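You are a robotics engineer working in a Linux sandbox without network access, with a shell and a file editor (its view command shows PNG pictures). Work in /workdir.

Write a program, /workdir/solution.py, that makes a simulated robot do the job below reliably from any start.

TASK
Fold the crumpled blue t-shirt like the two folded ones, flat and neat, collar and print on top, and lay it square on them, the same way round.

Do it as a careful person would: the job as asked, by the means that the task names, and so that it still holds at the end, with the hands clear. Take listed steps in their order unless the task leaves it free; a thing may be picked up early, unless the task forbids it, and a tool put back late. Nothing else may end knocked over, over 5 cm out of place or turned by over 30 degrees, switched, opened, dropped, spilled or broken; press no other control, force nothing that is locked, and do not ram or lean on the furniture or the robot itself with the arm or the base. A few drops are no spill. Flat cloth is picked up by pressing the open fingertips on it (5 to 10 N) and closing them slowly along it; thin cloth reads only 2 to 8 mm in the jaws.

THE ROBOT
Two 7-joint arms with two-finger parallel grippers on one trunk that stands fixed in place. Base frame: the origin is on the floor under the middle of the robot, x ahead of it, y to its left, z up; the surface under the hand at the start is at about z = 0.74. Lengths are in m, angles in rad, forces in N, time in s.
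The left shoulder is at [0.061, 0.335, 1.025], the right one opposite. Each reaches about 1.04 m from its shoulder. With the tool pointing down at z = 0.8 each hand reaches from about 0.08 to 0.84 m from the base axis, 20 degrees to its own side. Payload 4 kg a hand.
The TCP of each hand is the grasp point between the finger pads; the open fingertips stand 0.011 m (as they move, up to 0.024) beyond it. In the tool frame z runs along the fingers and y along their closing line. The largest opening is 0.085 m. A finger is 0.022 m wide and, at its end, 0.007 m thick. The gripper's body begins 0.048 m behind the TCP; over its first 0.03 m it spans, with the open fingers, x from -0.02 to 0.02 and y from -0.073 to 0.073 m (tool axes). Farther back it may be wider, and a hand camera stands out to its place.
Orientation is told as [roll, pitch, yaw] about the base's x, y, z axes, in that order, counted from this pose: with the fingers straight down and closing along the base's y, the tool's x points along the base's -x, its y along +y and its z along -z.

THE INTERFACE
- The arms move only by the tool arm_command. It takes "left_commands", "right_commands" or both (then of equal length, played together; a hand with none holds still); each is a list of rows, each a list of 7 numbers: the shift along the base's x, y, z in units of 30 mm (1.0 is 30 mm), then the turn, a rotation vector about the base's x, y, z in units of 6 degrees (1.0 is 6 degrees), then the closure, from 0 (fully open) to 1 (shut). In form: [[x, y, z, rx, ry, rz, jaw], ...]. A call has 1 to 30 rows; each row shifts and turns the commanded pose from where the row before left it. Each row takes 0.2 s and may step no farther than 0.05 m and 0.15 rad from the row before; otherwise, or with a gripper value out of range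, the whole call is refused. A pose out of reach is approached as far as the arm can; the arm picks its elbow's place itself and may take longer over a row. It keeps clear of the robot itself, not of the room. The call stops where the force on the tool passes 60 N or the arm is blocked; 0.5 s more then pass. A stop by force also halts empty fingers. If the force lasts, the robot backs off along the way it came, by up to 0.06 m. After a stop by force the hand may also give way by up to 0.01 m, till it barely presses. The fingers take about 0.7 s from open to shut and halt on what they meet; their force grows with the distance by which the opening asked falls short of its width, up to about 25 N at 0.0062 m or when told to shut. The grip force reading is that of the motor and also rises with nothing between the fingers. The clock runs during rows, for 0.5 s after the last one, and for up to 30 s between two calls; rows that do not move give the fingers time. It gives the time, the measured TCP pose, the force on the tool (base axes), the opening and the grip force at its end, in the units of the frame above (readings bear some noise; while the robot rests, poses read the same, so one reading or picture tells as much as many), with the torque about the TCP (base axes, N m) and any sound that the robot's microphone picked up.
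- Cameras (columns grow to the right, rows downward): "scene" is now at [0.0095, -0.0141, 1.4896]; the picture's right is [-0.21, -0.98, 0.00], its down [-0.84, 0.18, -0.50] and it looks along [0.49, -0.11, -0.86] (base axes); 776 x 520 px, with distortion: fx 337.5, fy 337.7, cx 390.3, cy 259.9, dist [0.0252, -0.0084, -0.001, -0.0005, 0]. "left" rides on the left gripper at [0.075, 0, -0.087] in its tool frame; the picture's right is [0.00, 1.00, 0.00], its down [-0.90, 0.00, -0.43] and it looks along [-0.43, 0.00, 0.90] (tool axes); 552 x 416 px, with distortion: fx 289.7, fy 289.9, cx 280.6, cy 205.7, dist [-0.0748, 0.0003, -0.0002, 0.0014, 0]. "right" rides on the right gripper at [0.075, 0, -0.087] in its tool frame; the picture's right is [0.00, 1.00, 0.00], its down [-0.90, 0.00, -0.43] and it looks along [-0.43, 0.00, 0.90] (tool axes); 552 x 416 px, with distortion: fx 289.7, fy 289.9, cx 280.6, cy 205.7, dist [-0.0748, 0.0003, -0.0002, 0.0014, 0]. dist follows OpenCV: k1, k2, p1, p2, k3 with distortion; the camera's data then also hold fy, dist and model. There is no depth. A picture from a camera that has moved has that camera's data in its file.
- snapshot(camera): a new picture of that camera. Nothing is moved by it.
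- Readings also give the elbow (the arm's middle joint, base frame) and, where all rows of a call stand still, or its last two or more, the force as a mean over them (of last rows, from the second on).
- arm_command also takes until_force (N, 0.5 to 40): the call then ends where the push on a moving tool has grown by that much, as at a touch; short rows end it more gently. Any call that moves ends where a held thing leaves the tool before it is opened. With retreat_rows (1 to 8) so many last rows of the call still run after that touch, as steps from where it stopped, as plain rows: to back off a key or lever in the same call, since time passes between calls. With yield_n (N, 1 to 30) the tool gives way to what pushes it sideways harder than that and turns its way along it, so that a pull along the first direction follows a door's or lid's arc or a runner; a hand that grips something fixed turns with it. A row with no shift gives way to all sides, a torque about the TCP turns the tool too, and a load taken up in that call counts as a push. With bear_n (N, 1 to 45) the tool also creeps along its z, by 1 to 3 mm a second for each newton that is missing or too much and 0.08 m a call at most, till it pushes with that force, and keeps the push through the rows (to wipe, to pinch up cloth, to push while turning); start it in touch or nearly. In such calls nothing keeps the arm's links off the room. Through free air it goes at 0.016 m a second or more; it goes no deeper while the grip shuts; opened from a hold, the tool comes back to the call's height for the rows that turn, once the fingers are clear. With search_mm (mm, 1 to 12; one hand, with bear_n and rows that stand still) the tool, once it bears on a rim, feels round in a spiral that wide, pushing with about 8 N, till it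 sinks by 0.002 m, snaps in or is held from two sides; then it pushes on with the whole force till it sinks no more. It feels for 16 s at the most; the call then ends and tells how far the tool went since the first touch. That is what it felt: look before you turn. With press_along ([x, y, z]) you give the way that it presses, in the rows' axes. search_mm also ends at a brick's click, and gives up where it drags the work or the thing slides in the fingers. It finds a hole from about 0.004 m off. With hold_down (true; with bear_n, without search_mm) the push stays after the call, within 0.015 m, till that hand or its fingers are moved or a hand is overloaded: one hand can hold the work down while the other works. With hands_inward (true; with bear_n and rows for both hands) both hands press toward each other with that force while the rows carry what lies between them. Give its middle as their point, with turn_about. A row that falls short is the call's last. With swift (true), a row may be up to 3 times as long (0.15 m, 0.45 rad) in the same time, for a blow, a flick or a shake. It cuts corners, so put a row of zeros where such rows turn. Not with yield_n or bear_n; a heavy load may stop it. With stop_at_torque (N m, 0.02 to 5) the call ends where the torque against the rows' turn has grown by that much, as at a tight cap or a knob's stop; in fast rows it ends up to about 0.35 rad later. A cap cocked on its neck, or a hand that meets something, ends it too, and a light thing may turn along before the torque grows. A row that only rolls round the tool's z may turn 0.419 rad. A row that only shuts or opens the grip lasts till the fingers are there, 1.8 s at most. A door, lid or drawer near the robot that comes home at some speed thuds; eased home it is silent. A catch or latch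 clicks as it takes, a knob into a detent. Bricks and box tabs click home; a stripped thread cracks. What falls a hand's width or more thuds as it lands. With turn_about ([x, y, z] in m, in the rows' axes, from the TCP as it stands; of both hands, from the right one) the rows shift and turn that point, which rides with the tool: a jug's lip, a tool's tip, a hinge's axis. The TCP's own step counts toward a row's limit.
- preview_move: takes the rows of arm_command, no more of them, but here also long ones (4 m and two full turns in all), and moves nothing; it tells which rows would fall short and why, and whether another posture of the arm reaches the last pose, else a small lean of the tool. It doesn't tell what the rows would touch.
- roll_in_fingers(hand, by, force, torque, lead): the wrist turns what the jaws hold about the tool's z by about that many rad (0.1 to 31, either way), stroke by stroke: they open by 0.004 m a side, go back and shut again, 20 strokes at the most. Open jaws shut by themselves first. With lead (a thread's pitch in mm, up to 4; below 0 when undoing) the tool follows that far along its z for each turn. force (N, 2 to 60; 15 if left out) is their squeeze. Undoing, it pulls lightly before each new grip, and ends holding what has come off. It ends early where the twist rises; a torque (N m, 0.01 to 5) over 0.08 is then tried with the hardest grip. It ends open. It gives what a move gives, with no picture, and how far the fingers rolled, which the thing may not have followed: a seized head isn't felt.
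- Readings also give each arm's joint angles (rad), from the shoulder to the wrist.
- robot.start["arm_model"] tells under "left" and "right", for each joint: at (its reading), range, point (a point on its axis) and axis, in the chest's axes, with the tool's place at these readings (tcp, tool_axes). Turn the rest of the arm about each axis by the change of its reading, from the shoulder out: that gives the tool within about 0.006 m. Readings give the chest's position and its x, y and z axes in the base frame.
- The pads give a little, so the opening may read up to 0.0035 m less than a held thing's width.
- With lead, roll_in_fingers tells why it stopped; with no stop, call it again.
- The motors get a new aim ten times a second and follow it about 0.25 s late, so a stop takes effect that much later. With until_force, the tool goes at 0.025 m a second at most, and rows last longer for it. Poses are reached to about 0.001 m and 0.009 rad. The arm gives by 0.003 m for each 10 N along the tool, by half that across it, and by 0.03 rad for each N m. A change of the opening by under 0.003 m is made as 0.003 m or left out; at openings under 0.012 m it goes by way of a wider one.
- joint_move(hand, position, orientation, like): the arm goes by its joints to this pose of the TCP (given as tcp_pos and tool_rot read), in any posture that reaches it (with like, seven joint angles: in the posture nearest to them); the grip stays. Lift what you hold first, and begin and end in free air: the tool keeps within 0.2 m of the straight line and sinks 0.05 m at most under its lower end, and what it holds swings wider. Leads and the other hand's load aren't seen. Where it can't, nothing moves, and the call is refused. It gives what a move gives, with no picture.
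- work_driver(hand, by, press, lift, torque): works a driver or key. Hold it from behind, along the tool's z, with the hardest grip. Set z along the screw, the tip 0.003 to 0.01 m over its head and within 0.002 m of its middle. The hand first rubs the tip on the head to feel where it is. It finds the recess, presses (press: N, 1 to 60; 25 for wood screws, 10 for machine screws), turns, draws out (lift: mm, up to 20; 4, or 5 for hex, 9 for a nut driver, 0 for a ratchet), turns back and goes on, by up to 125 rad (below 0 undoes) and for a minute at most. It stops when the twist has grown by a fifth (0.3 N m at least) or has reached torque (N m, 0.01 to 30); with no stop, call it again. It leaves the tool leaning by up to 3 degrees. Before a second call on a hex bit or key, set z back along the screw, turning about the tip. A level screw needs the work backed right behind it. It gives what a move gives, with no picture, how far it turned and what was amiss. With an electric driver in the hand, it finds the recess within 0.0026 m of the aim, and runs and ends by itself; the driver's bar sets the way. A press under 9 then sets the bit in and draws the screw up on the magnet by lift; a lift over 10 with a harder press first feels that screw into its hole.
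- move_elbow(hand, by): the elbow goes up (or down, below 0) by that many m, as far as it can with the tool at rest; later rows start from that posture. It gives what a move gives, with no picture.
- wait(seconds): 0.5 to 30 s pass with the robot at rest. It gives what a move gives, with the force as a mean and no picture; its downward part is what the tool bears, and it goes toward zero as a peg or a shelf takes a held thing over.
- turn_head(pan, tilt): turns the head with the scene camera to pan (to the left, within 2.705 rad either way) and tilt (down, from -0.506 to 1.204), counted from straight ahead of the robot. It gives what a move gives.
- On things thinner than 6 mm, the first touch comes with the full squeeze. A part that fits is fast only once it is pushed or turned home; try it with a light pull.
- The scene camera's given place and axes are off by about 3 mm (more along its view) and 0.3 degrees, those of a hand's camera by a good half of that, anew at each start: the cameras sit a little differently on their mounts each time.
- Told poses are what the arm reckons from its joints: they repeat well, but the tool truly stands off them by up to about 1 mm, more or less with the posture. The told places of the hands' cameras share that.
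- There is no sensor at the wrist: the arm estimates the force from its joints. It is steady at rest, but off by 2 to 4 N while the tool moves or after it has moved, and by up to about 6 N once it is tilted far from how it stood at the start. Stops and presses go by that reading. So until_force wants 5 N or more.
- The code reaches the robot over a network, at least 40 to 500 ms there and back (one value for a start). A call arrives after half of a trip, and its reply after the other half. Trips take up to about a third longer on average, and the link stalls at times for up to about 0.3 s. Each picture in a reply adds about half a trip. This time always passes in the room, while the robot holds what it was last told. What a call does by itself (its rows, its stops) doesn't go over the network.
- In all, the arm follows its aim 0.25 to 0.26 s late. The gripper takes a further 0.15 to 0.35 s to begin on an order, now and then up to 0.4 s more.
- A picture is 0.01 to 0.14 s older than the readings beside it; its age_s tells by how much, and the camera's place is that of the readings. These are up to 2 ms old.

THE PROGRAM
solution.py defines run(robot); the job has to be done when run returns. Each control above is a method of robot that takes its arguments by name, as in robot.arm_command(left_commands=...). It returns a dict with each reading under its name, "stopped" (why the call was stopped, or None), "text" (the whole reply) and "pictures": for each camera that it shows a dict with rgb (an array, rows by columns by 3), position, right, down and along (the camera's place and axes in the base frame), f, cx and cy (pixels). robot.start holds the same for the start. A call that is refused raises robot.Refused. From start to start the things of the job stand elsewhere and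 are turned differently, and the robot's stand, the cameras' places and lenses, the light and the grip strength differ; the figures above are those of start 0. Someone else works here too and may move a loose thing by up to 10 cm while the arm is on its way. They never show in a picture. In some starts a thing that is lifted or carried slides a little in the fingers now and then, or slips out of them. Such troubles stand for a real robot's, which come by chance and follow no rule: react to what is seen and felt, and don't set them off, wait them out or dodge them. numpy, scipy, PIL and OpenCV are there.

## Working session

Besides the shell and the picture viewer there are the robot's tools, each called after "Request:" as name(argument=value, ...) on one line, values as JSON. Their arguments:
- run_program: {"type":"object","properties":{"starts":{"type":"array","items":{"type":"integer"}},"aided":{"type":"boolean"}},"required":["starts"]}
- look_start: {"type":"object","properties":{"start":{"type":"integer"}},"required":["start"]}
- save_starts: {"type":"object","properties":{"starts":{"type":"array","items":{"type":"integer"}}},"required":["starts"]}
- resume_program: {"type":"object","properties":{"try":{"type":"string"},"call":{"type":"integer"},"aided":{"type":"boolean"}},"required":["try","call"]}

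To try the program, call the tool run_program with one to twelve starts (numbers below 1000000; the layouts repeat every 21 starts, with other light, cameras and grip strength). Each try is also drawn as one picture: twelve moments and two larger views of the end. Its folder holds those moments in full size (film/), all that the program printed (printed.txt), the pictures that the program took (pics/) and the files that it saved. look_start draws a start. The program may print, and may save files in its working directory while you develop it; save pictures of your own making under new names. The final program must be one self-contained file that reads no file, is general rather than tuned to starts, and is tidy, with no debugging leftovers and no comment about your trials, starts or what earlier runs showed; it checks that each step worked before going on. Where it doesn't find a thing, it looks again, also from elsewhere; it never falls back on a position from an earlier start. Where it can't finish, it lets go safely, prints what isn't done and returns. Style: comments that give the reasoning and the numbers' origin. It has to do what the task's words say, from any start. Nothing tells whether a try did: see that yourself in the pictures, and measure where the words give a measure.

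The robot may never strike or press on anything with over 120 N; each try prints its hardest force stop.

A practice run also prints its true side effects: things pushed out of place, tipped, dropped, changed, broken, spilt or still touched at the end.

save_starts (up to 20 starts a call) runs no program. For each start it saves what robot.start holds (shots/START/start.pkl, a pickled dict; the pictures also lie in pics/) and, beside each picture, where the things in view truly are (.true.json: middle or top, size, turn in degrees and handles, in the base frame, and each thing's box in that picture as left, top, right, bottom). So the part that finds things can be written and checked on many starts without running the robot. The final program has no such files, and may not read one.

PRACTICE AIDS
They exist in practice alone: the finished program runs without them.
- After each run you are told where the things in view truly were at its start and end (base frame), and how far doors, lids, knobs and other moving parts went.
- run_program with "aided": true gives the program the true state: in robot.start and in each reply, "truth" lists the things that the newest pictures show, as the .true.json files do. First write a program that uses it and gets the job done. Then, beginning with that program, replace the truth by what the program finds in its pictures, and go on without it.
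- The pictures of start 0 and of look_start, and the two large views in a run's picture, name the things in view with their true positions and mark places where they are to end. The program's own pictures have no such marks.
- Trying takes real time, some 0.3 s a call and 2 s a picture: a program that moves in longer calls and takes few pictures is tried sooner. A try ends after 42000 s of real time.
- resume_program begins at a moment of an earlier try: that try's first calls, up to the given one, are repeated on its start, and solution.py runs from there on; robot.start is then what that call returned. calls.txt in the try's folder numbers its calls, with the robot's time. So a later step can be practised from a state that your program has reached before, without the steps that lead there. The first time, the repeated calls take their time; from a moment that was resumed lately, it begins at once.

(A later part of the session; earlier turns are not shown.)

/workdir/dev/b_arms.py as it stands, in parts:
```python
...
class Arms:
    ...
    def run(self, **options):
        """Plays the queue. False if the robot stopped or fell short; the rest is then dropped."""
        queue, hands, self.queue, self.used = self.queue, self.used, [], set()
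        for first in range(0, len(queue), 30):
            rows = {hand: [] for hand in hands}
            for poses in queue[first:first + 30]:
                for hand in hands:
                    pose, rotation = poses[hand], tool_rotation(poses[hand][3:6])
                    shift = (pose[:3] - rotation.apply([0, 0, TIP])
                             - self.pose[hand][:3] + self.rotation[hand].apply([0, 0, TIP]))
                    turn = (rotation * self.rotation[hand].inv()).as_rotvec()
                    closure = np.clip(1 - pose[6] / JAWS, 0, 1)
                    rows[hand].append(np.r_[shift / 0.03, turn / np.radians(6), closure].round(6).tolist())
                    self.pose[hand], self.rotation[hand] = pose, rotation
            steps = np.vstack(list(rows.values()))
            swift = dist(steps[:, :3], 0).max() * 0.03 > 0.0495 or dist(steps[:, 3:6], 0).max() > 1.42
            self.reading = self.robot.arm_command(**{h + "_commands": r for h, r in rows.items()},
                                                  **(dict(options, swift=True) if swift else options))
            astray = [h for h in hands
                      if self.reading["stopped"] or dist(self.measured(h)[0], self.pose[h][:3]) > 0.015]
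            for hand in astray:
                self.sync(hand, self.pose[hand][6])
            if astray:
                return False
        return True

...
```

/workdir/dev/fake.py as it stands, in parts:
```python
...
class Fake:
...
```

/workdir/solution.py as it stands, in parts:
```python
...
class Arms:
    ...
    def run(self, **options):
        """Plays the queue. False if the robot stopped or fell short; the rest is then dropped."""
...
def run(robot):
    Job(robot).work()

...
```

```bash
cd /workdir; for s in 5 18 19 12; do echo ==== $s; grep -v '^\s*$' runs/008_start$s/printed.txt | tail -n +10 | cut -c1-230 | sed 's/ F \[.*elb/ elb/; s/arm_command //; s/<attempt//' | grep -v '^     T\|^fold line\|^strip\|^first fold'; done
```

```text
==== 5
pile [0.683 0.245] 6.89634329355491 front 0.49599999999999933
===== side
#5 [34s t=20.8] play<pinch<pinch_corners 12 
     l [0.584 0.02  0.813] face -1.06 z -0.00,0.00 elb [0.36 0.19 1.28]
     r [ 0.41  -0.235  0.813] face -0.00 z -0.00,0.00 elb [ 0.26 -0.34  1.4 ]
side lay -1.0 yellow 35465 span 0.30919362608785067
#6 [47s t=28.2] play<lay_by_side 28 
     l [ 0.44 -0.04  0.83] face -0.44 z 0.46,-0.15 elb [0.12 0.1  1.37]
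     r [ 0.44  -0.349  0.83 ] face 0.58 z 0.24,-0.01 elb [ 0.2  -0.4   1.42]
#7 [52s t=31.1] play<lay_by_side 6 
     l [0.421 0.221 1.121] face 0.00 z 0.25,-0.00 elb [0.05 0.36 1.44]
     r [ 0.4  -0.45  1.1 ] face -0.00 z 0.25,-0.00 elb [ 0.04 -0.31  1.44]
===== first
#8 [59s t=36.0] play<pinch<pinch_line 13 
     l [ 0.515 -0.02   0.813] face -1.24 z -0.00,0.00 elb [0.28 0.11 1.31]
     r [ 0.625 -0.376  0.814] face -1.25 z -0.00,-0.00 elb [ 0.37 -0.3   1.31]
#9 [72s t=42.5] play<fold_first_side 27 
     l [ 0.541 -0.003  0.827] face -1.53 z 0.60,0.00 elb [0.13 0.04 1.32]
     r [ 0.54  -0.378  0.827] face -1.55 z 0.53,0.00 elb [ 0.24 -0.43  1.39]
#10 [78s t=45.9] play<fold_first_side 9 
     l [0.42  0.22  1.119] face 0.00 z 0.25,-0.01 elb [0.02 0.24 1.43]
     r [ 0.399 -0.45   1.101] face 0.00 z 0.25,-0.00 elb [ 0.02 -0.35  1.44]
===== second
#11 [82s t=48.7] play<pinch<pinch_line 14 stopped in row 2 (left hand): the arm was blocked (upper arm on something outside); the commanded pose is now the measured one
     l [0.47  0.184 1.083] face -0.24 z 0.22,-0.04 elb [0.14 0.38 1.44]
     r [ 0.453 -0.437  1.062] face -0.26 z 0.20,-0.00 elb [ 0.1  -0.33  1.44]
SETBACK a move was cut short
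#12 [85s t=50.0] attempt 2 
     l [0.42 0.22 1.12] face -0.00 z 0.25,-0.01 elb [0.02 0.25 1.44]
     r [ 0.399 -0.45   1.1  ] face 0.00 z 0.25,0.00 elb [ 0.02 -0.36  1.44]
===== stack
#13 [91s t=54.0] play<pinch<halve_and_stack 13 
     l [0.561 0.005 0.995] face -0.26 z 0.31,-0.10 elb [0.39 0.34 1.28]
     r [ 0.483 -0.297  0.969] face -0.07 z 0.51,-0.05 elb [ 0.07 -0.33  1.45]
     !! left hand out of reach, approached as far as the arm can: row 3 (row 3: joint 1 at its end (1 is at the shoulder); short by 0.044 m and 0.035 rad)
SETBACK a move was cut short
#14 [95s t=55.5] attempt 4 
     l [0.561 0.005 1.016] face -0.26 z 0.31,-0.10 elb [0.38 0.34 1.29]
     r [ 0.483 -0.297  1.019] face -0.07 z 0.51,-0.05 elb [ 0.04 -0.35  1.44]
     !! left hand out of reach, approached as far as the arm can: row 1 (row 1: joint 1 at its end (1 is at the shoulder); short by 0.029 m and 0.0 rad)
===== first
#15 [98s t=56.7] play<pinch<pinch_line 14 
     l [0.564 0.005 1.011] face -0.32 z 0.30,-0.11 elb [0.37 0.34 1.31]
     r [ 0.489 -0.314  0.995] face 0.13 z 0.43,-0.04 elb [ 0.07 -0.33  1.44]
     !! left hand out of reach, approached as far as the arm can: row 1 (row 1: joint 1 at its end (1 is at the shoulder); short by 0.021 m and 0.209 rad)
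SETBACK a move was cut short
#16 [100s t=57.6] attempt 4 
     l [0.566 0.007 1.031] face -0.32 z 0.30,-0.12 elb [0.38 0.34 1.3 ]
     r [ 0.489 -0.315  1.046] face 0.13 z 0.43,-0.04 elb [ 0.05 -0.34  1.44]
     !! left hand out of reach, approached as far as the arm can: row 1 (row 1: joint 1 at its end (1 is at the shoulder); short by 0.029 m and 0.017 rad)
===== second
#17 [104s t=59.1] play<pinch<pinch_line 14 
     l [ 0.61  -0.008  0.987] face -0.68 z 0.22,-0.21 elb [0.42 0.35 1.24]
     r [ 0.562 -0.349  0.988] face -0.40 z 0.29,-0.03 elb [ 0.18 -0.29  1.43]
     !! left hand out of reach, approached as far as the arm can: row 2 (row 2: joint 1 at its end (1 is at the shoulder); short by 0.008 m and 0.052 rad)
SETBACK a move was cut short
#18 [106s t=60.3] attempt 4 
     l [ 0.609 -0.006  1.007] face -0.68 z 0.22,-0.21 elb [0.41 0.35 1.26]
     r [ 0.561 -0.349  1.038] face -0.40 z 0.29,-0.03 elb [ 0.16 -0.3   1.43]
     !! left hand out of reach, approached as far as the arm can: row 1 (row 1: joint 1 at its end (1 is at the shoulder); short by 0.03 m and 0.0 rad)
===== stack
#19 [109s t=61.8] play<pinch<halve_and_stack 11 
     l [ 0.608 -0.007  1.006] face -0.68 z 0.22,-0.21 elb [0.41 0.35 1.26]
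     r [ 0.605 -0.307  0.984] face -0.27 z 0.21,-0.02 elb [ 0.24 -0.27  1.4 ]
     !! left hand out of reach, approached as far as the arm can: row 1 (row 1: joint 1 at its end (1 is at the shoulder); short by 0.088 m and 0.227 rad)
SETBACK a move was cut short
#20 [111s t=63.1] attempt 4 
     l [ 0.609 -0.006  1.011] face -0.67 z 0.23,-0.21 elb [0.4  0.34 1.27]
     r [ 0.605 -0.307  1.034] face -0.27 z 0.21,-0.02 elb [ 0.22 -0.27  1.41]
     !! left hand out of reach, approached as far as the arm can: row 1 (row 1: joint 1 at its end (1 is at the shoulder); short by 0.045 m and 0.0 rad)
==== 18
pile [0.396 0.212] 25.312412178086273 front 0.19199999999999906
===== side
#5 [33s t=20.9] play<pinch<pinch_corners 12 
     l [0.474 0.02  0.813] face -1.05 z 0.00,-0.00 elb [0.3  0.2  1.34]
     r [ 0.299 -0.236  0.814] face -0.00 z -0.12,0.00 elb [ 0.22 -0.35  1.41]
side lay -1.0 yellow 35465 span 0.30919594356105495
#6 [47s t=27.8] play<lay_by_side 28 
     l [ 0.331 -0.04   0.83 ] face -0.45 z 0.32,-0.16 elb [0.12 0.16 1.4 ]
     r [ 0.33 -0.35  0.83] face 0.59 z -0.08,-0.00 elb [ 0.19 -0.4   1.42]
#7 [53s t=30.4] play<lay_by_side 6 
     l [0.42 0.22 1.12] face 0.00 z 0.25,-0.01 elb [0.05 0.35 1.44]
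     r [ 0.4   -0.451  1.1  ] face -0.00 z 0.25,-0.00 elb [ 0.04 -0.31  1.44]
===== first
#8 [59s t=34.4] play<pinch<pinch_line 13 
     l [ 0.406 -0.02   0.812] face -1.26 z 0.00,-0.00 elb [0.23 0.14 1.36]
     r [ 0.515 -0.376  0.812] face -1.27 z -0.00,0.00 elb [ 0.3  -0.32  1.37]
#9 [72s t=41.0] play<fold_first_side 27 
     l [ 0.44  -0.002  0.826] face -1.56 z 0.60,-0.01 elb [0.05 0.05 1.34]
     r [ 0.441 -0.378  0.827] face -1.57 z 0.24,0.00 elb [ 0.21 -0.33  1.42]
#10 [79s t=45.2] play<fold_first_side 9 stopped in row 9 (left hand): the arm was blocked (upper arm on something outside); the commanded pose is now the measured one
     l [0.413 0.158 1.081] face -0.30 z 0.34,0.02 elb [0.08 0.37 1.44]
     r [ 0.4   -0.438  1.066] face -0.29 z 0.24,-0.00 elb [ 0.01 -0.38  1.44]
SETBACK a move was cut short
#11 [82s t=47.4] attempt 3 stopped in row 3 (left hand): the arm was blocked (upper arm on something outside); the commanded pose is now the measured one
     l [0.416 0.178 1.124] face -0.12 z 0.29,0.02 elb [0.08 0.37 1.44]
     r [ 0.4   -0.446  1.105] face -0.10 z 0.25,-0.00 elb [ 0.01 -0.39  1.44]
===== second
#12 [90s t=51.9] play<pinch<pinch_line 13 
     l [ 0.592 -0.003  0.813] face -1.55 z -0.00,-0.00 elb [0.33 0.12 1.27]
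     r [ 0.592 -0.374  0.813] face -1.56 z 0.00,-0.00 elb [ 0.37 -0.18  1.26]
#13 [99s t=56.9] play<fold_second_side 19 
     l [ 0.588 -0.002  0.827] face -1.55 z -0.00,-0.00 elb [0.32 0.12 1.28]
     r [ 0.588 -0.375  0.83 ] face -1.56 z -0.00,-0.00 elb [ 0.37 -0.18  1.28]
#14 [104s t=60.5] play<fold_second_side 9 
     l [0.419 0.22  1.12 ] face 0.00 z 0.25,-0.00 elb [0.05 0.36 1.44]
     r [ 0.4  -0.45  1.1 ] face 0.01 z 0.25,-0.00 elb [ 0.01 -0.36  1.44]
===== stack
#15 [112s t=65.7] play<pinch<halve_and_stack 13 
     l [ 0.59  -0.195  0.817] face -0.23 z 0.23,-0.06 elb [0.28 0.02 1.21]
     r [ 0.439 -0.195  0.819] face -0.34 z 0.48,-0.18 elb [ 0.16 -0.16  1.4 ]
#16 [121s t=69.8] play<halve_and_stack 13 
     l [0.574 0.004 1.105] face 0.43 z 0.16,-0.16 elb [0.23 0.18 1.38]
     r [ 0.456 -0.088  1.105] face 0.33 z 0.23,0.16 elb [ 0.12 -0.32  1.44]
#17 [126s t=72.3] play<halve_and_stack 5 
     l [0.531 0.188 1.105] face 1.12 z 0.24,-0.08 elb [0.14 0.26 1.43]
     r [0.499 0.041 1.104] face 0.98 z 0.31,0.23 elb [ 0.2  -0.28  1.42]
#18 [131s t=74.5] play<halve_and_stack 6 
     l [0.483 0.336 1.106] face 1.75 z 0.46,0.23 elb [0.04 0.37 1.44]
     r [0.547 0.199 1.104] face 1.62 z 0.23,0.38 elb [ 0.3  -0.19  1.34]
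#19 [144s t=81.4] play<halve_and_stack 15 
     l [0.34  0.269 0.932] face 1.54 z 0.55,0.58 elb [-0.07  0.1   1.35]
     r [0.389 0.125 0.913] face 1.60 z 0.24,0.45 elb [ 0.22 -0.25  1.4 ]
     !! left hand out of reach, approached as far as the arm can: row 11 (row 11: the arm would meet the robot's body; short by 0.026 m and 0.052 rad)
SETBACK a move was cut short
#20 [149s t=84.2] attempt 8 stopped in row 6 (left hand): the arm was blocked (upper arm on something outside); the commanded pose is now the measured one
     l [0.379 0.245 1.054] face 0.87 z 0.45,0.35 elb [0.08 0.38 1.44]
     r [ 0.393 -0.154  1.03 ] face 0.85 z 0.25,0.24 elb [ 0.03 -0.33  1.44]
===== first
#21 [158s t=90.6] play<pinch<pinch_line 18 
     l [ 0.515 -0.045  0.812] face -1.88 z -0.00,-0.00 elb [0.26 0.06 1.28]
     r [ 0.406 -0.4    0.813] face 1.27 z -0.00,-0.00 elb [ 0.23 -0.41  1.4 ]
#22 [177s t=99.9] play<fold_first_side 26 
     l [ 0.47  -0.042  0.84 ] face -1.58 z 0.60,0.00 elb [ 0.01 -0.08  0.93]
     r [ 0.461 -0.417  0.835] face 1.55 z 0.39,0.12 elb [ 0.16 -0.49  1.4 ]
     !! left hand out of reach, approached as far as the arm can: row 25 (row 25: the arm would meet the robot's body; short by 0.011 m and 0.0 rad)
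SETBACK a move was cut short
#23 [182s t=102.8] attempt 7 
     l [0.42 0.22 1.12] face -0.00 z 0.25,-0.00 elb [0.19 0.01 1.26]
     r [ 0.4   -0.449  1.1  ] face 0.01 z 0.25,-0.00 elb [ 0.05 -0.29  1.44]
===== second
#24 [190s t=108.4] play<pinch<pinch_line 14 
     l [ 0.593 -0.046  0.814] face -1.55 z 0.00,-0.01 elb [ 0.28 -0.02  1.09]
     r [ 0.592 -0.417  0.813] face -1.57 z 0.00,0.00 elb [ 0.35 -0.35  1.33]
#25 [201s t=114.2] play<fold_second_side 19 
     l [ 0.588 -0.045  0.831] face -1.55 z 0.00,-0.01 elb [ 0.28 -0.01  1.14]
     r [ 0.588 -0.417  0.829] face -1.57 z 0.00,0.00 elb [ 0.34 -0.35  1.34]
#26 [208s t=118.7] play<fold_second_side 9 
     l [0.42  0.22  1.121] face -0.00 z 0.25,-0.00 elb [0.13 0.03 1.31]
     r [ 0.4  -0.45  1.1 ] face -0.00 z 0.25,-0.00 elb [ 0.03 -0.32  1.44]
===== stack
#27 [214s t=122.6] play<pinch<halve_and_stack 13 
     l [ 0.441 -0.225  0.818] face 0.00 z 0.30,0.00 elb [ 0.08 -0.09  1.04]
     r [ 0.59  -0.225  0.815] face -0.01 z -0.12,0.00 elb [ 0.37 -0.29  1.31]
#28 [221s t=126.0] play<halve_and_stack 12 
     l [ 0.445 -0.035  1.105] face -0.36 z 0.32,-0.09 elb [ 0.06 -0.01  1.27]
     r [ 0.585 -0.09   1.105] face -0.39 z 0.08,0.23 elb [ 0.27 -0.28  1.39]
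#29 [226s t=128.5] play<halve_and_stack 5 
     l [0.461 0.156 1.106] face -0.71 z 0.39,-0.01 elb [0.05 0.04 1.33]
     r [0.57  0.054 1.106] face -0.79 z 0.16,0.32 elb [ 0.26 -0.22  1.38]
#30 [229s t=130.1] play<halve_and_stack 4 
     l [0.484 0.335 1.105] face -1.10 z 0.59,0.21 elb [0.04 0.08 1.36]
     r [0.547 0.2   1.105] face -1.21 z 0.15,0.46 elb [ 0.26 -0.16  1.35]
#31 [242s t=136.9] play<halve_and_stack 15 stopped in row 15 (left hand): the arm was blocked (upper arm on something outside); the commanded pose is now the measured one
     l [0.296 0.247 0.888] face -1.12 z 0.02,0.02 elb [0.1  0.37 1.44]
     r [0.355 0.109 0.884] face -1.25 z 0.54,0.47 elb [ 0.07 -0.14  1.4 ]
SETBACK a move was cut short
#32 [253s t=143.1] attempt 7 
     l [0.42  0.221 1.121] face 0.00 z 0.25,0.00 elb [0.04 0.32 1.44]
     r [ 0.4   -0.449  1.1  ] face -0.00 z 0.25,-0.00 elb [ 0.04 -0.3   1.44]
==== 19
pile [0.625 0.205] -29.019096092160265 front 0.39399999999999924
===== side
#5 [34s t=21.8] play<pinch<pinch_corners 12 
     l [0.518 0.019 0.814] face -1.06 z 0.00,-0.00 elb [0.31 0.17 1.33]
     r [ 0.343 -0.236  0.813] face -0.01 z 0.00,-0.00 elb [ 0.22 -0.35  1.41]
side lay -1.0 yellow 35465 span 0.30919362608785095
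#6 [48s t=29.0] play<lay_by_side 28 
     l [ 0.375 -0.041  0.831] face -0.45 z 0.39,-0.16 elb [0.1  0.12 1.39]
     r [ 0.374 -0.35   0.83 ] face 0.59 z 0.08,-0.00 elb [ 0.18 -0.41  1.42]
#7 [53s t=32.5] play<lay_by_side 6 
     l [0.421 0.219 1.12 ] face 0.00 z 0.25,0.00 elb [0.06 0.36 1.44]
     r [ 0.4  -0.45  1.1 ] face -0.00 z 0.25,-0.00 elb [ 0.04 -0.31  1.44]
===== first
#8 [61s t=37.4] play<pinch<pinch_line 13 
     l [ 0.45  -0.02   0.813] face -1.26 z 0.00,0.00 elb [0.24 0.12 1.34]
     r [ 0.558 -0.376  0.813] face -1.26 z -0.00,-0.01 elb [ 0.33 -0.32  1.35]
#9 [74s t=43.8] play<fold_first_side 26 
     l [ 0.44  -0.003  0.828] face -1.56 z 0.60,-0.01 elb [0.04 0.05 1.34]
     r [ 0.44  -0.378  0.827] face -1.56 z 0.24,-0.00 elb [ 0.21 -0.33  1.42]
#10 [80s t=47.6] play<fold_first_side 9 
     l [0.42  0.22  1.121] face 0.00 z 0.25,0.00 elb [0.03 0.27 1.44]
     r [ 0.4  -0.45  1.1 ] face -0.00 z 0.25,0.00 elb [ 0.   -0.4   1.44]
===== second
#11 [85s t=50.8] play<pinch<pinch_line 14 
     l [0.561 0.054 0.937] face -1.16 z 0.07,-0.01 elb [0.43 0.35 1.23]
     r [ 0.573 -0.388  0.912] face -1.30 z 0.04,-0.01 elb [ 0.32 -0.19  1.32]
     !! left hand out of reach, approached as far as the arm can: row 5 (row 5: joint 1 at its end (1 is at the shoulder); short by 0.033 m and 0.14 rad)
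SETBACK a move was cut short
#12 [88s t=52.1] attempt 6 
     l [0.56  0.055 0.962] face -1.16 z 0.08,-0.02 elb [0.42 0.35 1.24]
     r [ 0.573 -0.388  0.962] face -1.30 z 0.04,-0.00 elb [ 0.31 -0.2   1.34]
     !! left hand out of reach, approached as far as the arm can: row 1 (row 1: joint 1 at its end (1 is at the shoulder); short by 0.025 m and 0.0 rad)
===== stack
#13 [92s t=54.0] play<pinch<halve_and_stack 12 
     l [0.561 0.055 0.962] face -1.15 z 0.07,-0.01 elb [0.42 0.35 1.24]
     r [ 0.539 -0.339  0.942] face -1.06 z 0.16,-0.05 elb [ 0.23 -0.17  1.37]
     !! left hand out of reach, approached as far as the arm can: row 1 (row 1: joint 1 at its end (1 is at the shoulder); short by 0.065 m and 0.227 rad)
SETBACK a move was cut short
#14 [93s t=54.8] attempt 5 
     l [0.563 0.056 0.97 ] face -1.15 z 0.07,-0.01 elb [0.42 0.35 1.24]
     r [ 0.54  -0.339  0.993] face -1.06 z 0.16,-0.05 elb [ 0.22 -0.18  1.38]
     !! left hand out of reach, approached as far as the arm can: row 1 (row 1: joint 1 at its end (1 is at the shoulder); short by 0.042 m and 0.0 rad)
===== first
#15 [95s t=55.8] play<pinch<pinch_line 16 
     l [0.562 0.054 0.967] face -1.17 z 0.07,-0.02 elb [0.42 0.35 1.24]
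     r [ 0.529 -0.347  0.977] face -0.77 z 0.13,-0.04 elb [ 0.21 -0.22  1.4 ]
     !! left hand out of reach, approached as far as the arm can: row 1 (row 1: joint 1 at its end (1 is at the shoulder); short by 0.014 m and 0.07 rad)
SETBACK a move was cut short
#16 [97s t=56.7] attempt 5 
     l [0.564 0.055 0.98 ] face -1.16 z 0.08,-0.03 elb [0.42 0.35 1.24]
     r [ 0.528 -0.347  1.027] face -0.77 z 0.14,-0.04 elb [ 0.19 -0.23  1.41]
     !! left hand out of reach, approached as far as the arm can: row 1 (row 1: joint 1 at its end (1 is at the shoulder); short by 0.037 m and 0.0 rad)
===== second
#17 [101s t=58.8] play<pinch<pinch_line 11 
     l [0.564 0.054 0.978] face -1.17 z 0.08,-0.03 elb [0.41 0.35 1.26]
     r [ 0.554 -0.37   0.977] face -1.03 z 0.10,-0.03 elb [ 0.25 -0.22  1.38]
     !! left hand out of reach, approached as far as the arm can: row 1 (row 1: joint 1 at its end (1 is at the shoulder); short by 0.049 m and 0.122 rad)
SETBACK a move was cut short
#18 [103s t=60.4] attempt 5 
     l [0.566 0.056 0.989] face -1.16 z 0.08,-0.03 elb [0.41 0.34 1.26]
     r [ 0.555 -0.37   1.027] face -1.03 z 0.10,-0.03 elb [ 0.24 -0.22  1.39]
     !! left hand out of reach, approached as far as the arm can: row 1 (row 1: joint 1 at its end (1 is at the shoulder); short by 0.039 m and 0.017 rad)
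===== stack
#19 [106s t=62.4] play<pinch<halve_and_stack 12 
     l [0.566 0.054 0.989] face -1.14 z 0.08,-0.04 elb [0.41 0.35 1.27]
     r [ 0.563 -0.336  0.989] face -0.78 z 0.04,-0.02 elb [ 0.26 -0.21  1.37]
     !! left hand out of reach, approached as far as the arm can: row 1 (row 1: joint 1 at its end (1 is at the shoulder); short by 0.081 m and 0.279 rad)
SETBACK a move was cut short
#20 [109s t=64.0] attempt 5 
     l [0.567 0.055 0.999] face -1.14 z 0.09,-0.04 elb [0.4  0.35 1.27]
     r [ 0.564 -0.334  1.038] face -0.78 z 0.03,-0.02 elb [ 0.26 -0.22  1.38]
     !! left hand out of reach, approached as far as the arm can: row 1 (row 1: joint 1 at its end (1 is at the shoulder); short by 0.039 m and 0.017 rad)
==== 12
pile [0.493 0.257] 2.300839528384242 front 0.2479999999999991
===== side
#5 [35s t=21.6] play<pinch<pinch_corners 12 
     l [0.474 0.02  0.813] face -1.05 z -0.01,0.00 elb [0.3  0.2  1.34]
     r [ 0.299 -0.236  0.815] face -0.01 z -0.12,0.00 elb [ 0.22 -0.35  1.41]
side lay -1.0 yellow 35465 span 0.30919594356105495
#6 [49s t=29.0] play<lay_by_side 28 
     l [ 0.33 -0.04  0.83] face -0.46 z 0.31,-0.16 elb [0.13 0.16 1.4 ]
     r [ 0.33 -0.35  0.83] face 0.59 z -0.08,0.00 elb [ 0.18 -0.41  1.42]
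#7 [55s t=32.5] play<lay_by_side 6 
     l [0.419 0.22  1.12 ] face -0.00 z 0.25,-0.00 elb [0.05 0.35 1.45]
     r [ 0.4   -0.45   1.099] face -0.00 z 0.24,-0.00 elb [ 0.04 -0.31  1.44]
===== first
#8 [61s t=36.7] play<pinch<pinch_line 13 
     l [ 0.405 -0.02   0.814] face -1.26 z -0.00,0.00 elb [0.23 0.14 1.36]
     r [ 0.515 -0.376  0.812] face -1.28 z -0.00,-0.00 elb [ 0.3  -0.32  1.37]
#9 [73s t=43.3] play<fold_first_side 27 
     l [ 0.439 -0.001  0.827] face -1.56 z 0.60,0.00 elb [0.05 0.05 1.34]
     r [ 0.44  -0.378  0.826] face -1.57 z 0.24,0.00 elb [ 0.21 -0.33  1.42]
#10 [80s t=47.6] play<fold_first_side 9 stopped in row 9 (left hand): the arm was blocked (upper arm on something outside); the commanded pose is now the measured one
     l [0.414 0.148 1.069] face -0.39 z 0.36,0.00 elb [0.08 0.37 1.44]
     r [ 0.4   -0.431  1.053] face -0.40 z 0.25,-0.00 elb [ 0.02 -0.37  1.44]
SETBACK a move was cut short
#11 [82s t=49.0] attempt 3 stopped in row 3 (left hand): the arm was blocked (upper arm on something outside); the commanded pose is now the measured one
     l [0.414 0.173 1.118] face -0.23 z 0.31,0.02 elb [0.08 0.38 1.44]
     r [ 0.4   -0.441  1.101] face -0.21 z 0.24,-0.01 elb [ 0.01 -0.39  1.44]
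===== second
#12 [90s t=54.0] play<pinch<pinch_line 13 
     l [ 0.592 -0.001  0.813] face -1.55 z -0.00,-0.00 elb [0.32 0.1  1.26]
     r [ 0.592 -0.374  0.814] face -1.56 z 0.00,0.00 elb [ 0.37 -0.2   1.28]
#13 [104s t=59.3] play<fold_second_side 19 
     l [ 0.588 -0.001  0.827] face -1.55 z -0.01,-0.00 elb [0.32 0.1  1.27]
     r [ 0.588 -0.374  0.831] face -1.56 z 0.00,0.00 elb [ 0.36 -0.2   1.29]
#14 [111s t=63.2] play<fold_second_side 9 
     l [0.42  0.222 1.12 ] face 0.01 z 0.26,-0.01 elb [0.06 0.37 1.44]
     r [ 0.399 -0.45   1.101] face 0.00 z 0.25,0.00 elb [ 0.01 -0.36  1.44]
===== stack
#15 [121s t=68.7] play<pinch<halve_and_stack 13 
     l [ 0.59  -0.193  0.816] face -0.23 z 0.23,-0.06 elb [0.26 0.01 1.2 ]
     r [ 0.439 -0.194  0.82 ] face -0.35 z 0.49,-0.17 elb [ 0.16 -0.16  1.4 ]
#16 [129s t=73.3] play<halve_and_stack 12 
     l [ 0.616 -0.005  1.106] face 0.28 z 0.24,-0.24 elb [0.24 0.17 1.37]
     r [ 0.486 -0.082  1.105] face 0.18 z 0.32,0.08 elb [ 0.14 -0.31  1.44]
#17 [132s t=75.1] play<halve_and_stack 4 
     l [0.625 0.179 1.105] face 0.84 z 0.32,-0.16 elb [0.2  0.22 1.4 ]
     r [0.553 0.045 1.106] face 0.72 z 0.31,0.16 elb [ 0.24 -0.24  1.39]
#18 [138s t=78.0] play<halve_and_stack 6 
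     l [0.623 0.339 1.105] face 1.27 z 0.60,0.23 elb [0.12 0.22 1.43]
     r [0.628 0.187 1.106] face 1.20 z 0.37,0.45 elb [ 0.31 -0.21  1.34]
#19 [149s t=84.1] play<halve_and_stack 14 
     l [0.396 0.331 0.873] face 1.36 z 0.24,0.24 elb [0.11 0.2  1.42]
     r [0.402 0.179 0.873] face 0.96 z 0.73,0.46 elb [ 0.04 -0.04  1.33]
#20 [158s t=90.3] play<halve_and_stack 9 
     l [0.42  0.223 1.12 ] face 0.00 z 0.25,-0.00 elb [0.03 0.3  1.44]
     r [ 0.4   -0.449  1.101] face -0.00 z 0.25,0.00 elb [ 0.09 -0.63  1.31]
===== first
#21 [168s t=94.3] play<pinch<pinch_line 15 
     l [0.488 0.034 0.946] face -1.33 z 0.06,-0.01 elb [0.4  0.34 1.27]
     r [ 0.404 -0.407  0.908] face 1.08 z 0.04,0.00 elb [ 0.28 -0.68  1.11]
     !! left hand out of reach, approached as far as the arm can: row 6 (row 6: joint 1 at its end (1 is at the shoulder); short by 0.054 m and 0.279 rad)
SETBACK a move was cut short
#22 [170s t=95.8] attempt 6 
     l [0.489 0.035 0.971] face -1.33 z 0.07,-0.02 elb [0.39 0.35 1.29]
     r [ 0.404 -0.407  0.958] face 1.09 z 0.04,-0.00 elb [ 0.29 -0.66  1.14]
     !! left hand out of reach, approached as far as the arm can: row 1 (row 1: joint 1 at its end (1 is at the shoulder); short by 0.025 m and 0.0 rad)
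===== second
#23 [173s t=97.0] play<pinch<pinch_line 17 
     l [0.491 0.034 0.97 ] face -1.33 z 0.07,-0.02 elb [0.39 0.34 1.28]
     r [ 0.427 -0.408  0.948] face 0.79 z 0.03,0.00 elb [ 0.26 -0.66  1.19]
     !! left hand out of reach, approached as far as the arm can: row 1 (row 1: joint 1 at its end (1 is at the shoulder); short by 0.017 m and 0.017 rad)
SETBACK a move was cut short
#24 [174s t=98.1] attempt 6 
     l [0.491 0.036 0.995] face -1.33 z 0.07,-0.02 elb [0.38 0.34 1.3 ]
     r [ 0.426 -0.408  1.   ] face 0.79 z 0.04,0.00 elb [ 0.25 -0.65  1.22]
     !! left hand out of reach, approached as far as the arm can: row 1 (row 1: joint 1 at its end (1 is at the shoulder); short by 0.025 m and 0.0 rad)
===== stack
#25 [177s t=100.0] play<pinch<halve_and_stack 13 
     l [0.491 0.035 0.994] face -1.32 z 0.07,-0.02 elb [0.38 0.34 1.3 ]
     r [ 0.46  -0.371  0.974] face 0.63 z 0.00,0.00 elb [ 0.29 -0.62  1.22]
     !! left hand out of reach, approached as far as the arm can: row 1 (row 1: joint 1 at its end (1 is at the shoulder); short by 0.057 m and 0.262 rad)
SETBACK a move was cut short
#26 [180s t=102.2] attempt 6 
     l [0.49  0.036 1.024] face -1.32 z 0.07,-0.03 elb [0.37 0.34 1.31]
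     r [ 0.46  -0.371  1.024] face 0.63 z 0.00,0.00 elb [ 0.28 -0.61  1.25]
     !! left hand out of reach, approached as far as the arm can: row 1 (row 1: joint 1 at its end (1 is at the shoulder); short by 0.021 m and 0.0 rad)
```

```bash
cd /workdir; head -c 1500 runs/008_start18/calls.txt; python3 - <<'E'
import pickle,numpy as np
np.set_printoptions(suppress=True,precision=3,linewidth=200)
for k in (0,5,18,19,12):
    s=pickle.load(open(f'shots/{k}/start.pkl','rb'))
    if k==0: print([x for x in s])
    print(k,[ (x,s[x]) for x in s if 'joint' in x or 'elbow' in x])
s=pickle.load(open('shots/0/start.pkl','rb')); print(s['arm_model']['right'])
E
```

```text
1 6.4 s joint_move
2 15.5 s joint_move
3 16.9 s turn_head
4 16.9 s snapshot
5 20.9 s arm_command
6 27.8 s arm_command
7 30.4 s arm_command
8 34.4 s arm_command
9 41.0 s arm_command
10 45.2 s arm_command
11 47.4 s arm_command
12 51.9 s arm_command
13 56.9 s arm_command
14 60.5 s arm_command
15 65.7 s arm_command
16 69.8 s arm_command
17 72.3 s arm_command
18 74.5 s arm_command
19 81.4 s arm_command
20 84.2 s arm_command
21 90.6 s arm_command
22 99.9 s arm_command
23 102.8 s arm_command
24 108.4 s arm_command
25 114.2 s arm_command
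26 118.7 s arm_command
27 122.6 s arm_command
28 126.0 s arm_command
29 128.5 s arm_command
30 130.1 s arm_command
31 136.9 s arm_command
32 143.1 s arm_command
['stopped', 'text', 'time_s', 'left_tcp_pos', 'left_tool_rot', 'left_wrist_force', 'left_moment', 'left_opening', 'left_grasp_force', 'left_joint angles', 'left_elbow', 'right_tcp_pos', 'right_tool_rot', 'right_wrist_force', 'right_moment', 'right_opening', 'right_grasp_force', 'right_joint angles', 'right_elbow', 'chest position', 'chest axes', 'head pan, tilt', 'pictures', 'arm_model']
0 [('left_joint angles', [0.187, 0.415, -0.532, 1.435, 0.211, 1.349, 2.414]), ('left_elbow', [0.2249, 0.3049, 1.4112]), ('right_joint angles', [-0.559, 0.583, -1.264, 1.48, 0.553, 1.48, 2.436]), ('right_elbow', [0.2471, -0.459, 1.3789])]
5 [('left_joint angles', [0.028, 0.457, -0.449, 1.393, 0.197, 1.335, 2.66]), ('left_elbow', [0.2441, 0.3311, 1.4029]), ('right_joint angles', [-0.712, 0.665, -1.457, 1.583, 0.663, 1.489, 2.361]), ('right_elbow', [0.246, -0.5051, 1.36])]
18 [('left_joint angles', [0.133, 0.597, -0.548, 1.255, 0.304, 1.37, 2.48]), ('left_elbow', [0.2931, 0.3051, 1.375]), ('right_joint angles', [-0.637, 0.602, -1.285, 1.604, 0.585, 1.381, 2.428]), ('right_elbow', [0.2411, -0.477, 1.375])]
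19 [('left_joint angles', [-0.049, 0.435, -0.506, 1.419, 0.211, 1.342, 2.676]), ('left_elbow', [0.2339, 0.3451, 1.4079]), ('right_joint angles', [-0.649, 0.497, -1.288, 1.395, 0.478, 1.593, 2.552]), ('right_elbow', [0.21, -0.4563, 1.3971])]
12 [('left_joint angles', [0.269, 0.37, -0.414, 1.267, 0.145, 1.536, 2.478]), ('left_elbow', [0.2061, 0.2959, 1.4179]), ('right_joint angles', [-0.578, 0.557, -1.169, 1.6, 0.524, 1.337, 2.478]), ('right_elbow', [0.2371, -0.456, 1.3852])]
{'at': [-0.55938, 0.58364, -1.26344, 1.48056, 0.55362, 1.48074, 2.43718], 'range': [[-3.05433, 3.05433], [-2.19911, 2.19911], [-3.05433, 3.05433], [0.03491, 2.53073], [-3.05433, 3.05433], [-2.04204, 2.04204], [-3.05433, 3.05433]], 'point': [[0.06, -0.33, -0.1284], [0.0571, -0.3346, 0.0], [0.152, -0.4015, 0.1755], [0.247, -0.4587, 0.3544], [0.4019, -0.32, 0.3389], [0.4822, -0.2515, 0.3292], [0.4818, -0.2512, 0.1618]], 'axis': [[0.0, 0.0, 1.0], [0.5306, 0.8476, 0.0], [-0.4671, 0.2924, -0.8344], [-0.5136, 0.6785, 0.5253], [-0.7589, -0.6448, 0.0909], [-0.6474, 0.7622, 0.002], [0.0021, -0.0009, 1.0]], 'slides': [False, False, False, False, False, False, False], 'tcp': [0.4815, -0.2511, 0.0197], 'tool_axes': [[-1.0, 0.0002, 0.0021], [0.0002, 1.0, 0.0009], [-0.0021, 0.0009, -1.0]]}
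```

```bash
cd /workdir; cat > dev/kin.py <<'E'
import numpy as np, pickle
from scipy.spatial.transform import Rotation as R
DOWN=np.diag([-1.,1,-1])
def rot(a,t):
    K=np.array([[0,-a[2],a[1]],[a[2],0,-a[0]],[-a[1],a[0],0]]); return np.eye(3)+np.sin(t)*K+(1-np.cos(t))*K@K
class Arm:
    def __init__(s,m):
        s.at=np.array(m['at']); s.P=np.array(m['point'])+[0,0,1.025]; s.A=np.array(m['axis']); s.A/=np.linalg.norm(s.A,axis=1)[:,None]
        s.tcp=np.array(m['tcp'])+[0,0,1.025]; s.T=np.array(m['tool_axes']).T; s.rng=np.array(m['range']); s.q=s.at.copy()
    def fk(s,q):
        Rm=np.eye(3); t=np.zeros(3); P=[];A=[]
        for i in range(7):
            p=Rm@s.P[i]+t; a=Rm@s.A[i]; P.append(p); A.append(a)
            r=rot(a,q[i]-s.at[i]); Rm=r@Rm; t=r@(t-p)+p
        x=Rm@s.tcp+t; P=np.array(P); A=np.array(A)
        return x,Rm@s.T,np.vstack([np.cross(A,x-P).T,A.T]),P
    def solve(s,q,x,T,W=np.ones(7),k=0,ref=None,n=6):
        q=q.copy()
        for i in range(n):
            p,Tm,J,_=s.fk(q); e=np.r_[x-p,R.from_matrix(T@Tm.T).as_rotvec()]
            Ji=(J*W).T@np.linalg.inv((J*W)@J.T+1e-5*np.eye(6))
            dq=Ji@e
            if k and i<1: dq+=(np.eye(7)-Ji@J)@(k*(ref(q) if callable(ref) else ref-q))
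            dq*=min(1,0.3/max(np.abs(dq).max(),1e-9))
            q=np.clip(q+dq,s.rng[:,0],s.rng[:,1])
            if np.abs(e).max()<2e-4 and i: break
        return q
E
cat > dev/t7.py <<'E'
import sys,re,pickle,importlib.util,io,contextlib; sys.path.insert(0,'dev')
from kin import *
src=open('dev/fake.py').read().split('import solution')[0]; exec(src)
data=[]
for k in (5,18,19,12):
    spec=importlib.util.spec_from_file_location('sol',f'runs/008_start{k}/solution.py'); sol=importlib.util.module_from_spec(spec); spec.loader.exec_module(sol)
    f=Fake(k,sorted(glob.glob(f'runs/008_start{k}/pics/*scene.png'))[1:2]); calls=[]
    ac=f.arm_command
    def rec(**kw):
        path={h:[] for h in ('left','right')}
        for h in path:
            p=np.array(f.s[h+'_tcp_pos']); r=R.from_euler('xyz',f.s[h+'_tool_rot'])
            for row in kw.get(h+'_commands',[]):
                for _ in range(2):
                    p=p+np.array(row[:3])*0.015; r=R.from_rotvec(np.array(row[3:6])*np.radians(3))*r; path[h].append((p,r.as_matrix()@DOWN))
        calls.append(path); return ac(**kw)
    f.arm_command=rec
    with contextlib.redirect_stdout(io.StringIO()): sol.run(f)
    obs=[];cur=None
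    for l in open(f'runs/008_start{k}/printed.txt'):
        if l.startswith('#'):
            if 'stopped' in l: break
            cur={} ; 
            if 'arm_command' in l or l.startswith('#2 '): obs.append(cur)
        elif '!!' in l: obs.pop(); break
        elif 'elb' in l: cur['left' if l.strip()[0]=='l' else 'right']=np.array(l.split('elb [')[1].strip(' ]\n').split(),float)
    data.append((k,calls[:len(obs)-1],obs))
pickle.dump(data,open('dev/kin.pkl','wb')); print([(d[0],len(d[1])) for d in data])
E
python3 dev/t7.py; cat > dev/t8.py <<'E'
import sys; sys.path.insert(0,'dev')
from kin import *
np.set_printoptions(suppress=True,precision=2,linewidth=200)
data=pickle.load(open('dev/kin.pkl','rb'))
PJ={"left": [0.8, 0.1, 0.6, 1.9, 0, 1.2, 0], "right": [-0.6, 0.1, -0.5, 1.9, 0, 1.2, 0]}
def sim(W,k,ref,show=False):
    err=[]
    for s,calls,obs in data[:2] if show else data[:2]:
        st=pickle.load(open(f'shots/{s}/start.pkl','rb'))
        for h in ('left','right'):
            a=Arm(st['arm_model'][h]); q=a.solve(np.array(PJ[h],float),*calls[0][h][0],n=40)
            for c,o in zip(calls,obs[1:]):
                for x,T in c[h]: q=a.solve(q,x,T,W,k,ref(a),n=4)
                e=a.fk(q)[3][3]; err.append(np.linalg.norm(e-o[h]))
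                if show: print(s,h,e,o[h],q)
    return np.mean(err)
if __name__=='__main__':
    print(sim(np.ones(7),0,lambda a:a.at,True))
    for k in (0.01,0.03,0.1): print(k,sim(np.ones(7),k,lambda a:a.at),sim(np.ones(7),k,lambda a:a.rng.mean(1)))
E
python3 dev/t8.py
```

```text
[(5, 6), (18, 5), (19, 6), (12, 5)]
5 left [0.32 0.13 1.28] [0.36 0.19 1.28] [ 0.67  0.9   0.29  1.15 -0.25  1.12  0.69]
5 left [0.1  0.08 1.36] [0.12 0.1  1.37] [ 1.44  0.63  0.7   2.03 -0.56  0.2   0.07]
5 left [0.03 0.27 1.44] [0.05 0.36 1.44] [ 2.34  0.14  2.18  1.64 -0.07  1.33 -0.16]
5 left [0.46 0.35 1.14] [0.28 0.11 1.31] [ 3.05 -1.3   1.64  1.36  1.29  1.56 -0.17]
5 left [0.46 0.35 1.14] [0.13 0.04 1.32] [ 3.05 -1.3   1.66  1.94  1.93  1.66 -0.47]
5 left [0.3  0.51 1.32] [0.02 0.24 1.43] [ 2.47 -0.8   0.95  1.64  0.93  1.9  -1.32]
5 right [ 0.26 -0.36  1.39] [ 0.26 -0.34  1.4 ] [-0.13  0.52 -0.53  2.07  0.42  0.66 -0.68]
5 right [ 0.2  -0.42  1.41] [ 0.2  -0.4   1.42] [-0.53  0.4  -0.59  2.24  0.63  0.38  0.03]
5 right [ 0.04 -0.3   1.44] [ 0.04 -0.31  1.44] [-1.33 -0.08 -0.81  1.69 -0.19  1.29  0.56]
5 right [ 0.36 -0.44  1.3 ] [ 0.37 -0.3   1.31] [-0.34  0.87 -0.5   1.33  0.44  1.05 -1.48]
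5 right [ 0.25 -0.36  1.4 ] [ 0.24 -0.43  1.39] [-0.14  0.47  0.02  2.29  0.51 -0.19 -1.92]
5 right [ 0.02 -0.55  1.38] [ 0.02 -0.35  1.44] [-1.68  0.57 -1.99  1.69  0.6   1.45 -0.31]
18 left [0.26 0.13 1.34] [0.3  0.2  1.34] [ 0.8   0.71  0.27  1.55 -0.22  0.9   0.59]
18 left [0.08 0.13 1.39] [0.12 0.16 1.4 ] [ 1.5   0.49  0.56  2.11 -0.21  0.3  -0.4 ]
18 left [0.07 0.38 1.44] [0.05 0.35 1.44] [ 1.57 -0.14  1.05  1.64  0.25  1.35 -0.54]
18 left [0.17 0.07 1.34] [0.23 0.14 1.36] [ 1.19  0.73  0.66  1.66 -0.53  0.93  0.92]
18 left [0.03 0.03 1.32] [0.05 0.05 1.34] [ 1.71  0.78  0.95  2.1  -0.39  0.17  0.89]
18 right [ 0.23 -0.37  1.41] [ 0.22 -0.35  1.41] [-0.18  0.43 -0.65  2.27  0.34  0.66 -0.73]
18 right [ 0.19 -0.43  1.41] [ 0.19 -0.4   1.42] [-0.63  0.4  -0.72  2.24  0.4   0.71  0.22]
18 right [ 0.04 -0.3   1.44] [ 0.04 -0.31  1.44] [-1.16 -0.07 -0.65  1.69 -0.17  1.29  0.53]
18 right [ 0.29 -0.44  1.36] [ 0.3  -0.32  1.37] [-0.41  0.66 -0.46  1.76  0.38  0.82 -1.51]
18 right [ 0.19 -0.4   1.42] [ 0.21 -0.33  1.42] [-0.46  0.38 -0.38  2.24  0.35  0.32 -1.77]
0.11144285914272624
0.01 0.0919214844895083 0.029088812617817518
0.03 0.03434766082585827 0.028199475268440646
0.1 0.05407190864292673 0.030941058901895423
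```

```bash
cd /workdir; cat > dev/t9.py <<'E'
exec(open('dev/t8.py').read().split("if __name__")[0])
one=np.ones(7)
def mk(p,w=one):
    return lambda a:(lambda q:-w*np.sign(q-a.rng.mean(1))*np.abs((q-a.rng.mean(1))/(np.diff(a.rng)[:,0]/2))**p/(np.diff(a.rng)[:,0]/2)*9)
for p,k in ((1,0.02),(1,0.05),(3,0.05),(3,0.2)): print(p,k,sim(one,k,mk(p)))
print(sim(one,0.04,lambda a:a.rng.mean(1),True))
E
python3 dev/t9.py
```

```text
1 0.02 0.026823400330051702
1 0.05 0.02905549390873423
3 0.05 0.07910347864105866
3 0.2 0.025366810634567062
5 left [0.35 0.17 1.29] [0.36 0.19 1.28] [ 0.51  0.9  -0.05  1.14  0.04  1.1   0.51]
5 left [0.12 0.1  1.37] [0.12 0.1  1.37] [ 1.33  0.59  0.54  2.03 -0.03  0.17 -0.44]
5 left [0.05 0.36 1.44] [0.05 0.36 1.44] [ 1.11 -0.07  0.68  1.63  0.15  1.34 -0.44]
5 left [0.31 0.16 1.31] [0.28 0.11 1.31] [ 0.62  0.82 -0.07  1.31  0.06  1.02  0.55]
5 left [0.15 0.06 1.34] [0.13 0.04 1.32] [1.26 0.73 0.59 1.9  0.52 0.2  0.17]
5 left [0.05 0.35 1.45] [0.02 0.24 1.43] [ 0.84 -0.06  0.44  1.63  0.12  1.33 -0.41]
5 right [ 0.25 -0.31  1.4 ] [ 0.26 -0.34  1.4 ] [ 0.11  0.46 -0.2   2.08  0.15  0.62 -0.42]
5 right [ 0.2  -0.36  1.42] [ 0.2  -0.4   1.42] [-0.2   0.34 -0.16  2.26  0.13  0.31  0.53]
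5 right [ 0.03 -0.32  1.44] [ 0.04 -0.31  1.44] [-0.44 -0.07  0.    1.71 -0.11  1.28  0.46]
5 right [ 0.36 -0.33  1.32] [ 0.37 -0.3   1.31] [ 0.02  0.81  0.2   1.35 -0.17  1.01 -1.05]
5 right [ 0.24 -0.42  1.39] [ 0.24 -0.43  1.39] [-0.44  0.5  -0.37  2.28 -0.49 -0.19 -0.87]
5 right [ 0.03 -0.33  1.44] [ 0.02 -0.35  1.44] [-0.24 -0.08  0.18  1.71 -0.09  1.27  0.44]
18 left [0.29 0.18 1.34] [0.3  0.2  1.34] [ 0.6   0.71 -0.07  1.54  0.06  0.89  0.36]
18 left [0.12 0.16 1.4 ] [0.12 0.16 1.4 ] [ 1.24  0.45  0.21  2.1   0.36  0.32 -0.95]
18 left [0.05 0.35 1.45] [0.05 0.35 1.44] [ 0.7  -0.05  0.31  1.62  0.11  1.33 -0.4 ]
18 left [0.27 0.17 1.35] [0.23 0.14 1.36] [ 0.67  0.67 -0.2   1.64  0.16  0.84  0.33]
18 left [0.09 0.08 1.36] [0.05 0.05 1.34] [ 1.46  0.64  0.55  2.09  1.    0.28 -0.44]
18 right [ 0.21 -0.32  1.42] [ 0.22 -0.35  1.41] [ 0.09  0.37 -0.28  2.28  0.1   0.62 -0.46]
18 right [ 0.19 -0.35  1.43] [ 0.19 -0.4   1.42] [-0.14  0.31 -0.08  2.26  0.05  0.66  0.61]
18 right [ 0.03 -0.33  1.44] [ 0.04 -0.31  1.44] [-0.32 -0.07  0.11  1.71 -0.1   1.28  0.45]
18 right [ 0.3  -0.32  1.37] [ 0.3  -0.32  1.37] [ 0.05  0.6   0.22  1.78 -0.18  0.78 -1.  ]
18 right [ 0.21 -0.33  1.42] [ 0.21 -0.33  1.42] [ 0.07  0.35  0.28  2.26 -0.44  0.33 -0.97]
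0.02906998198336739
```

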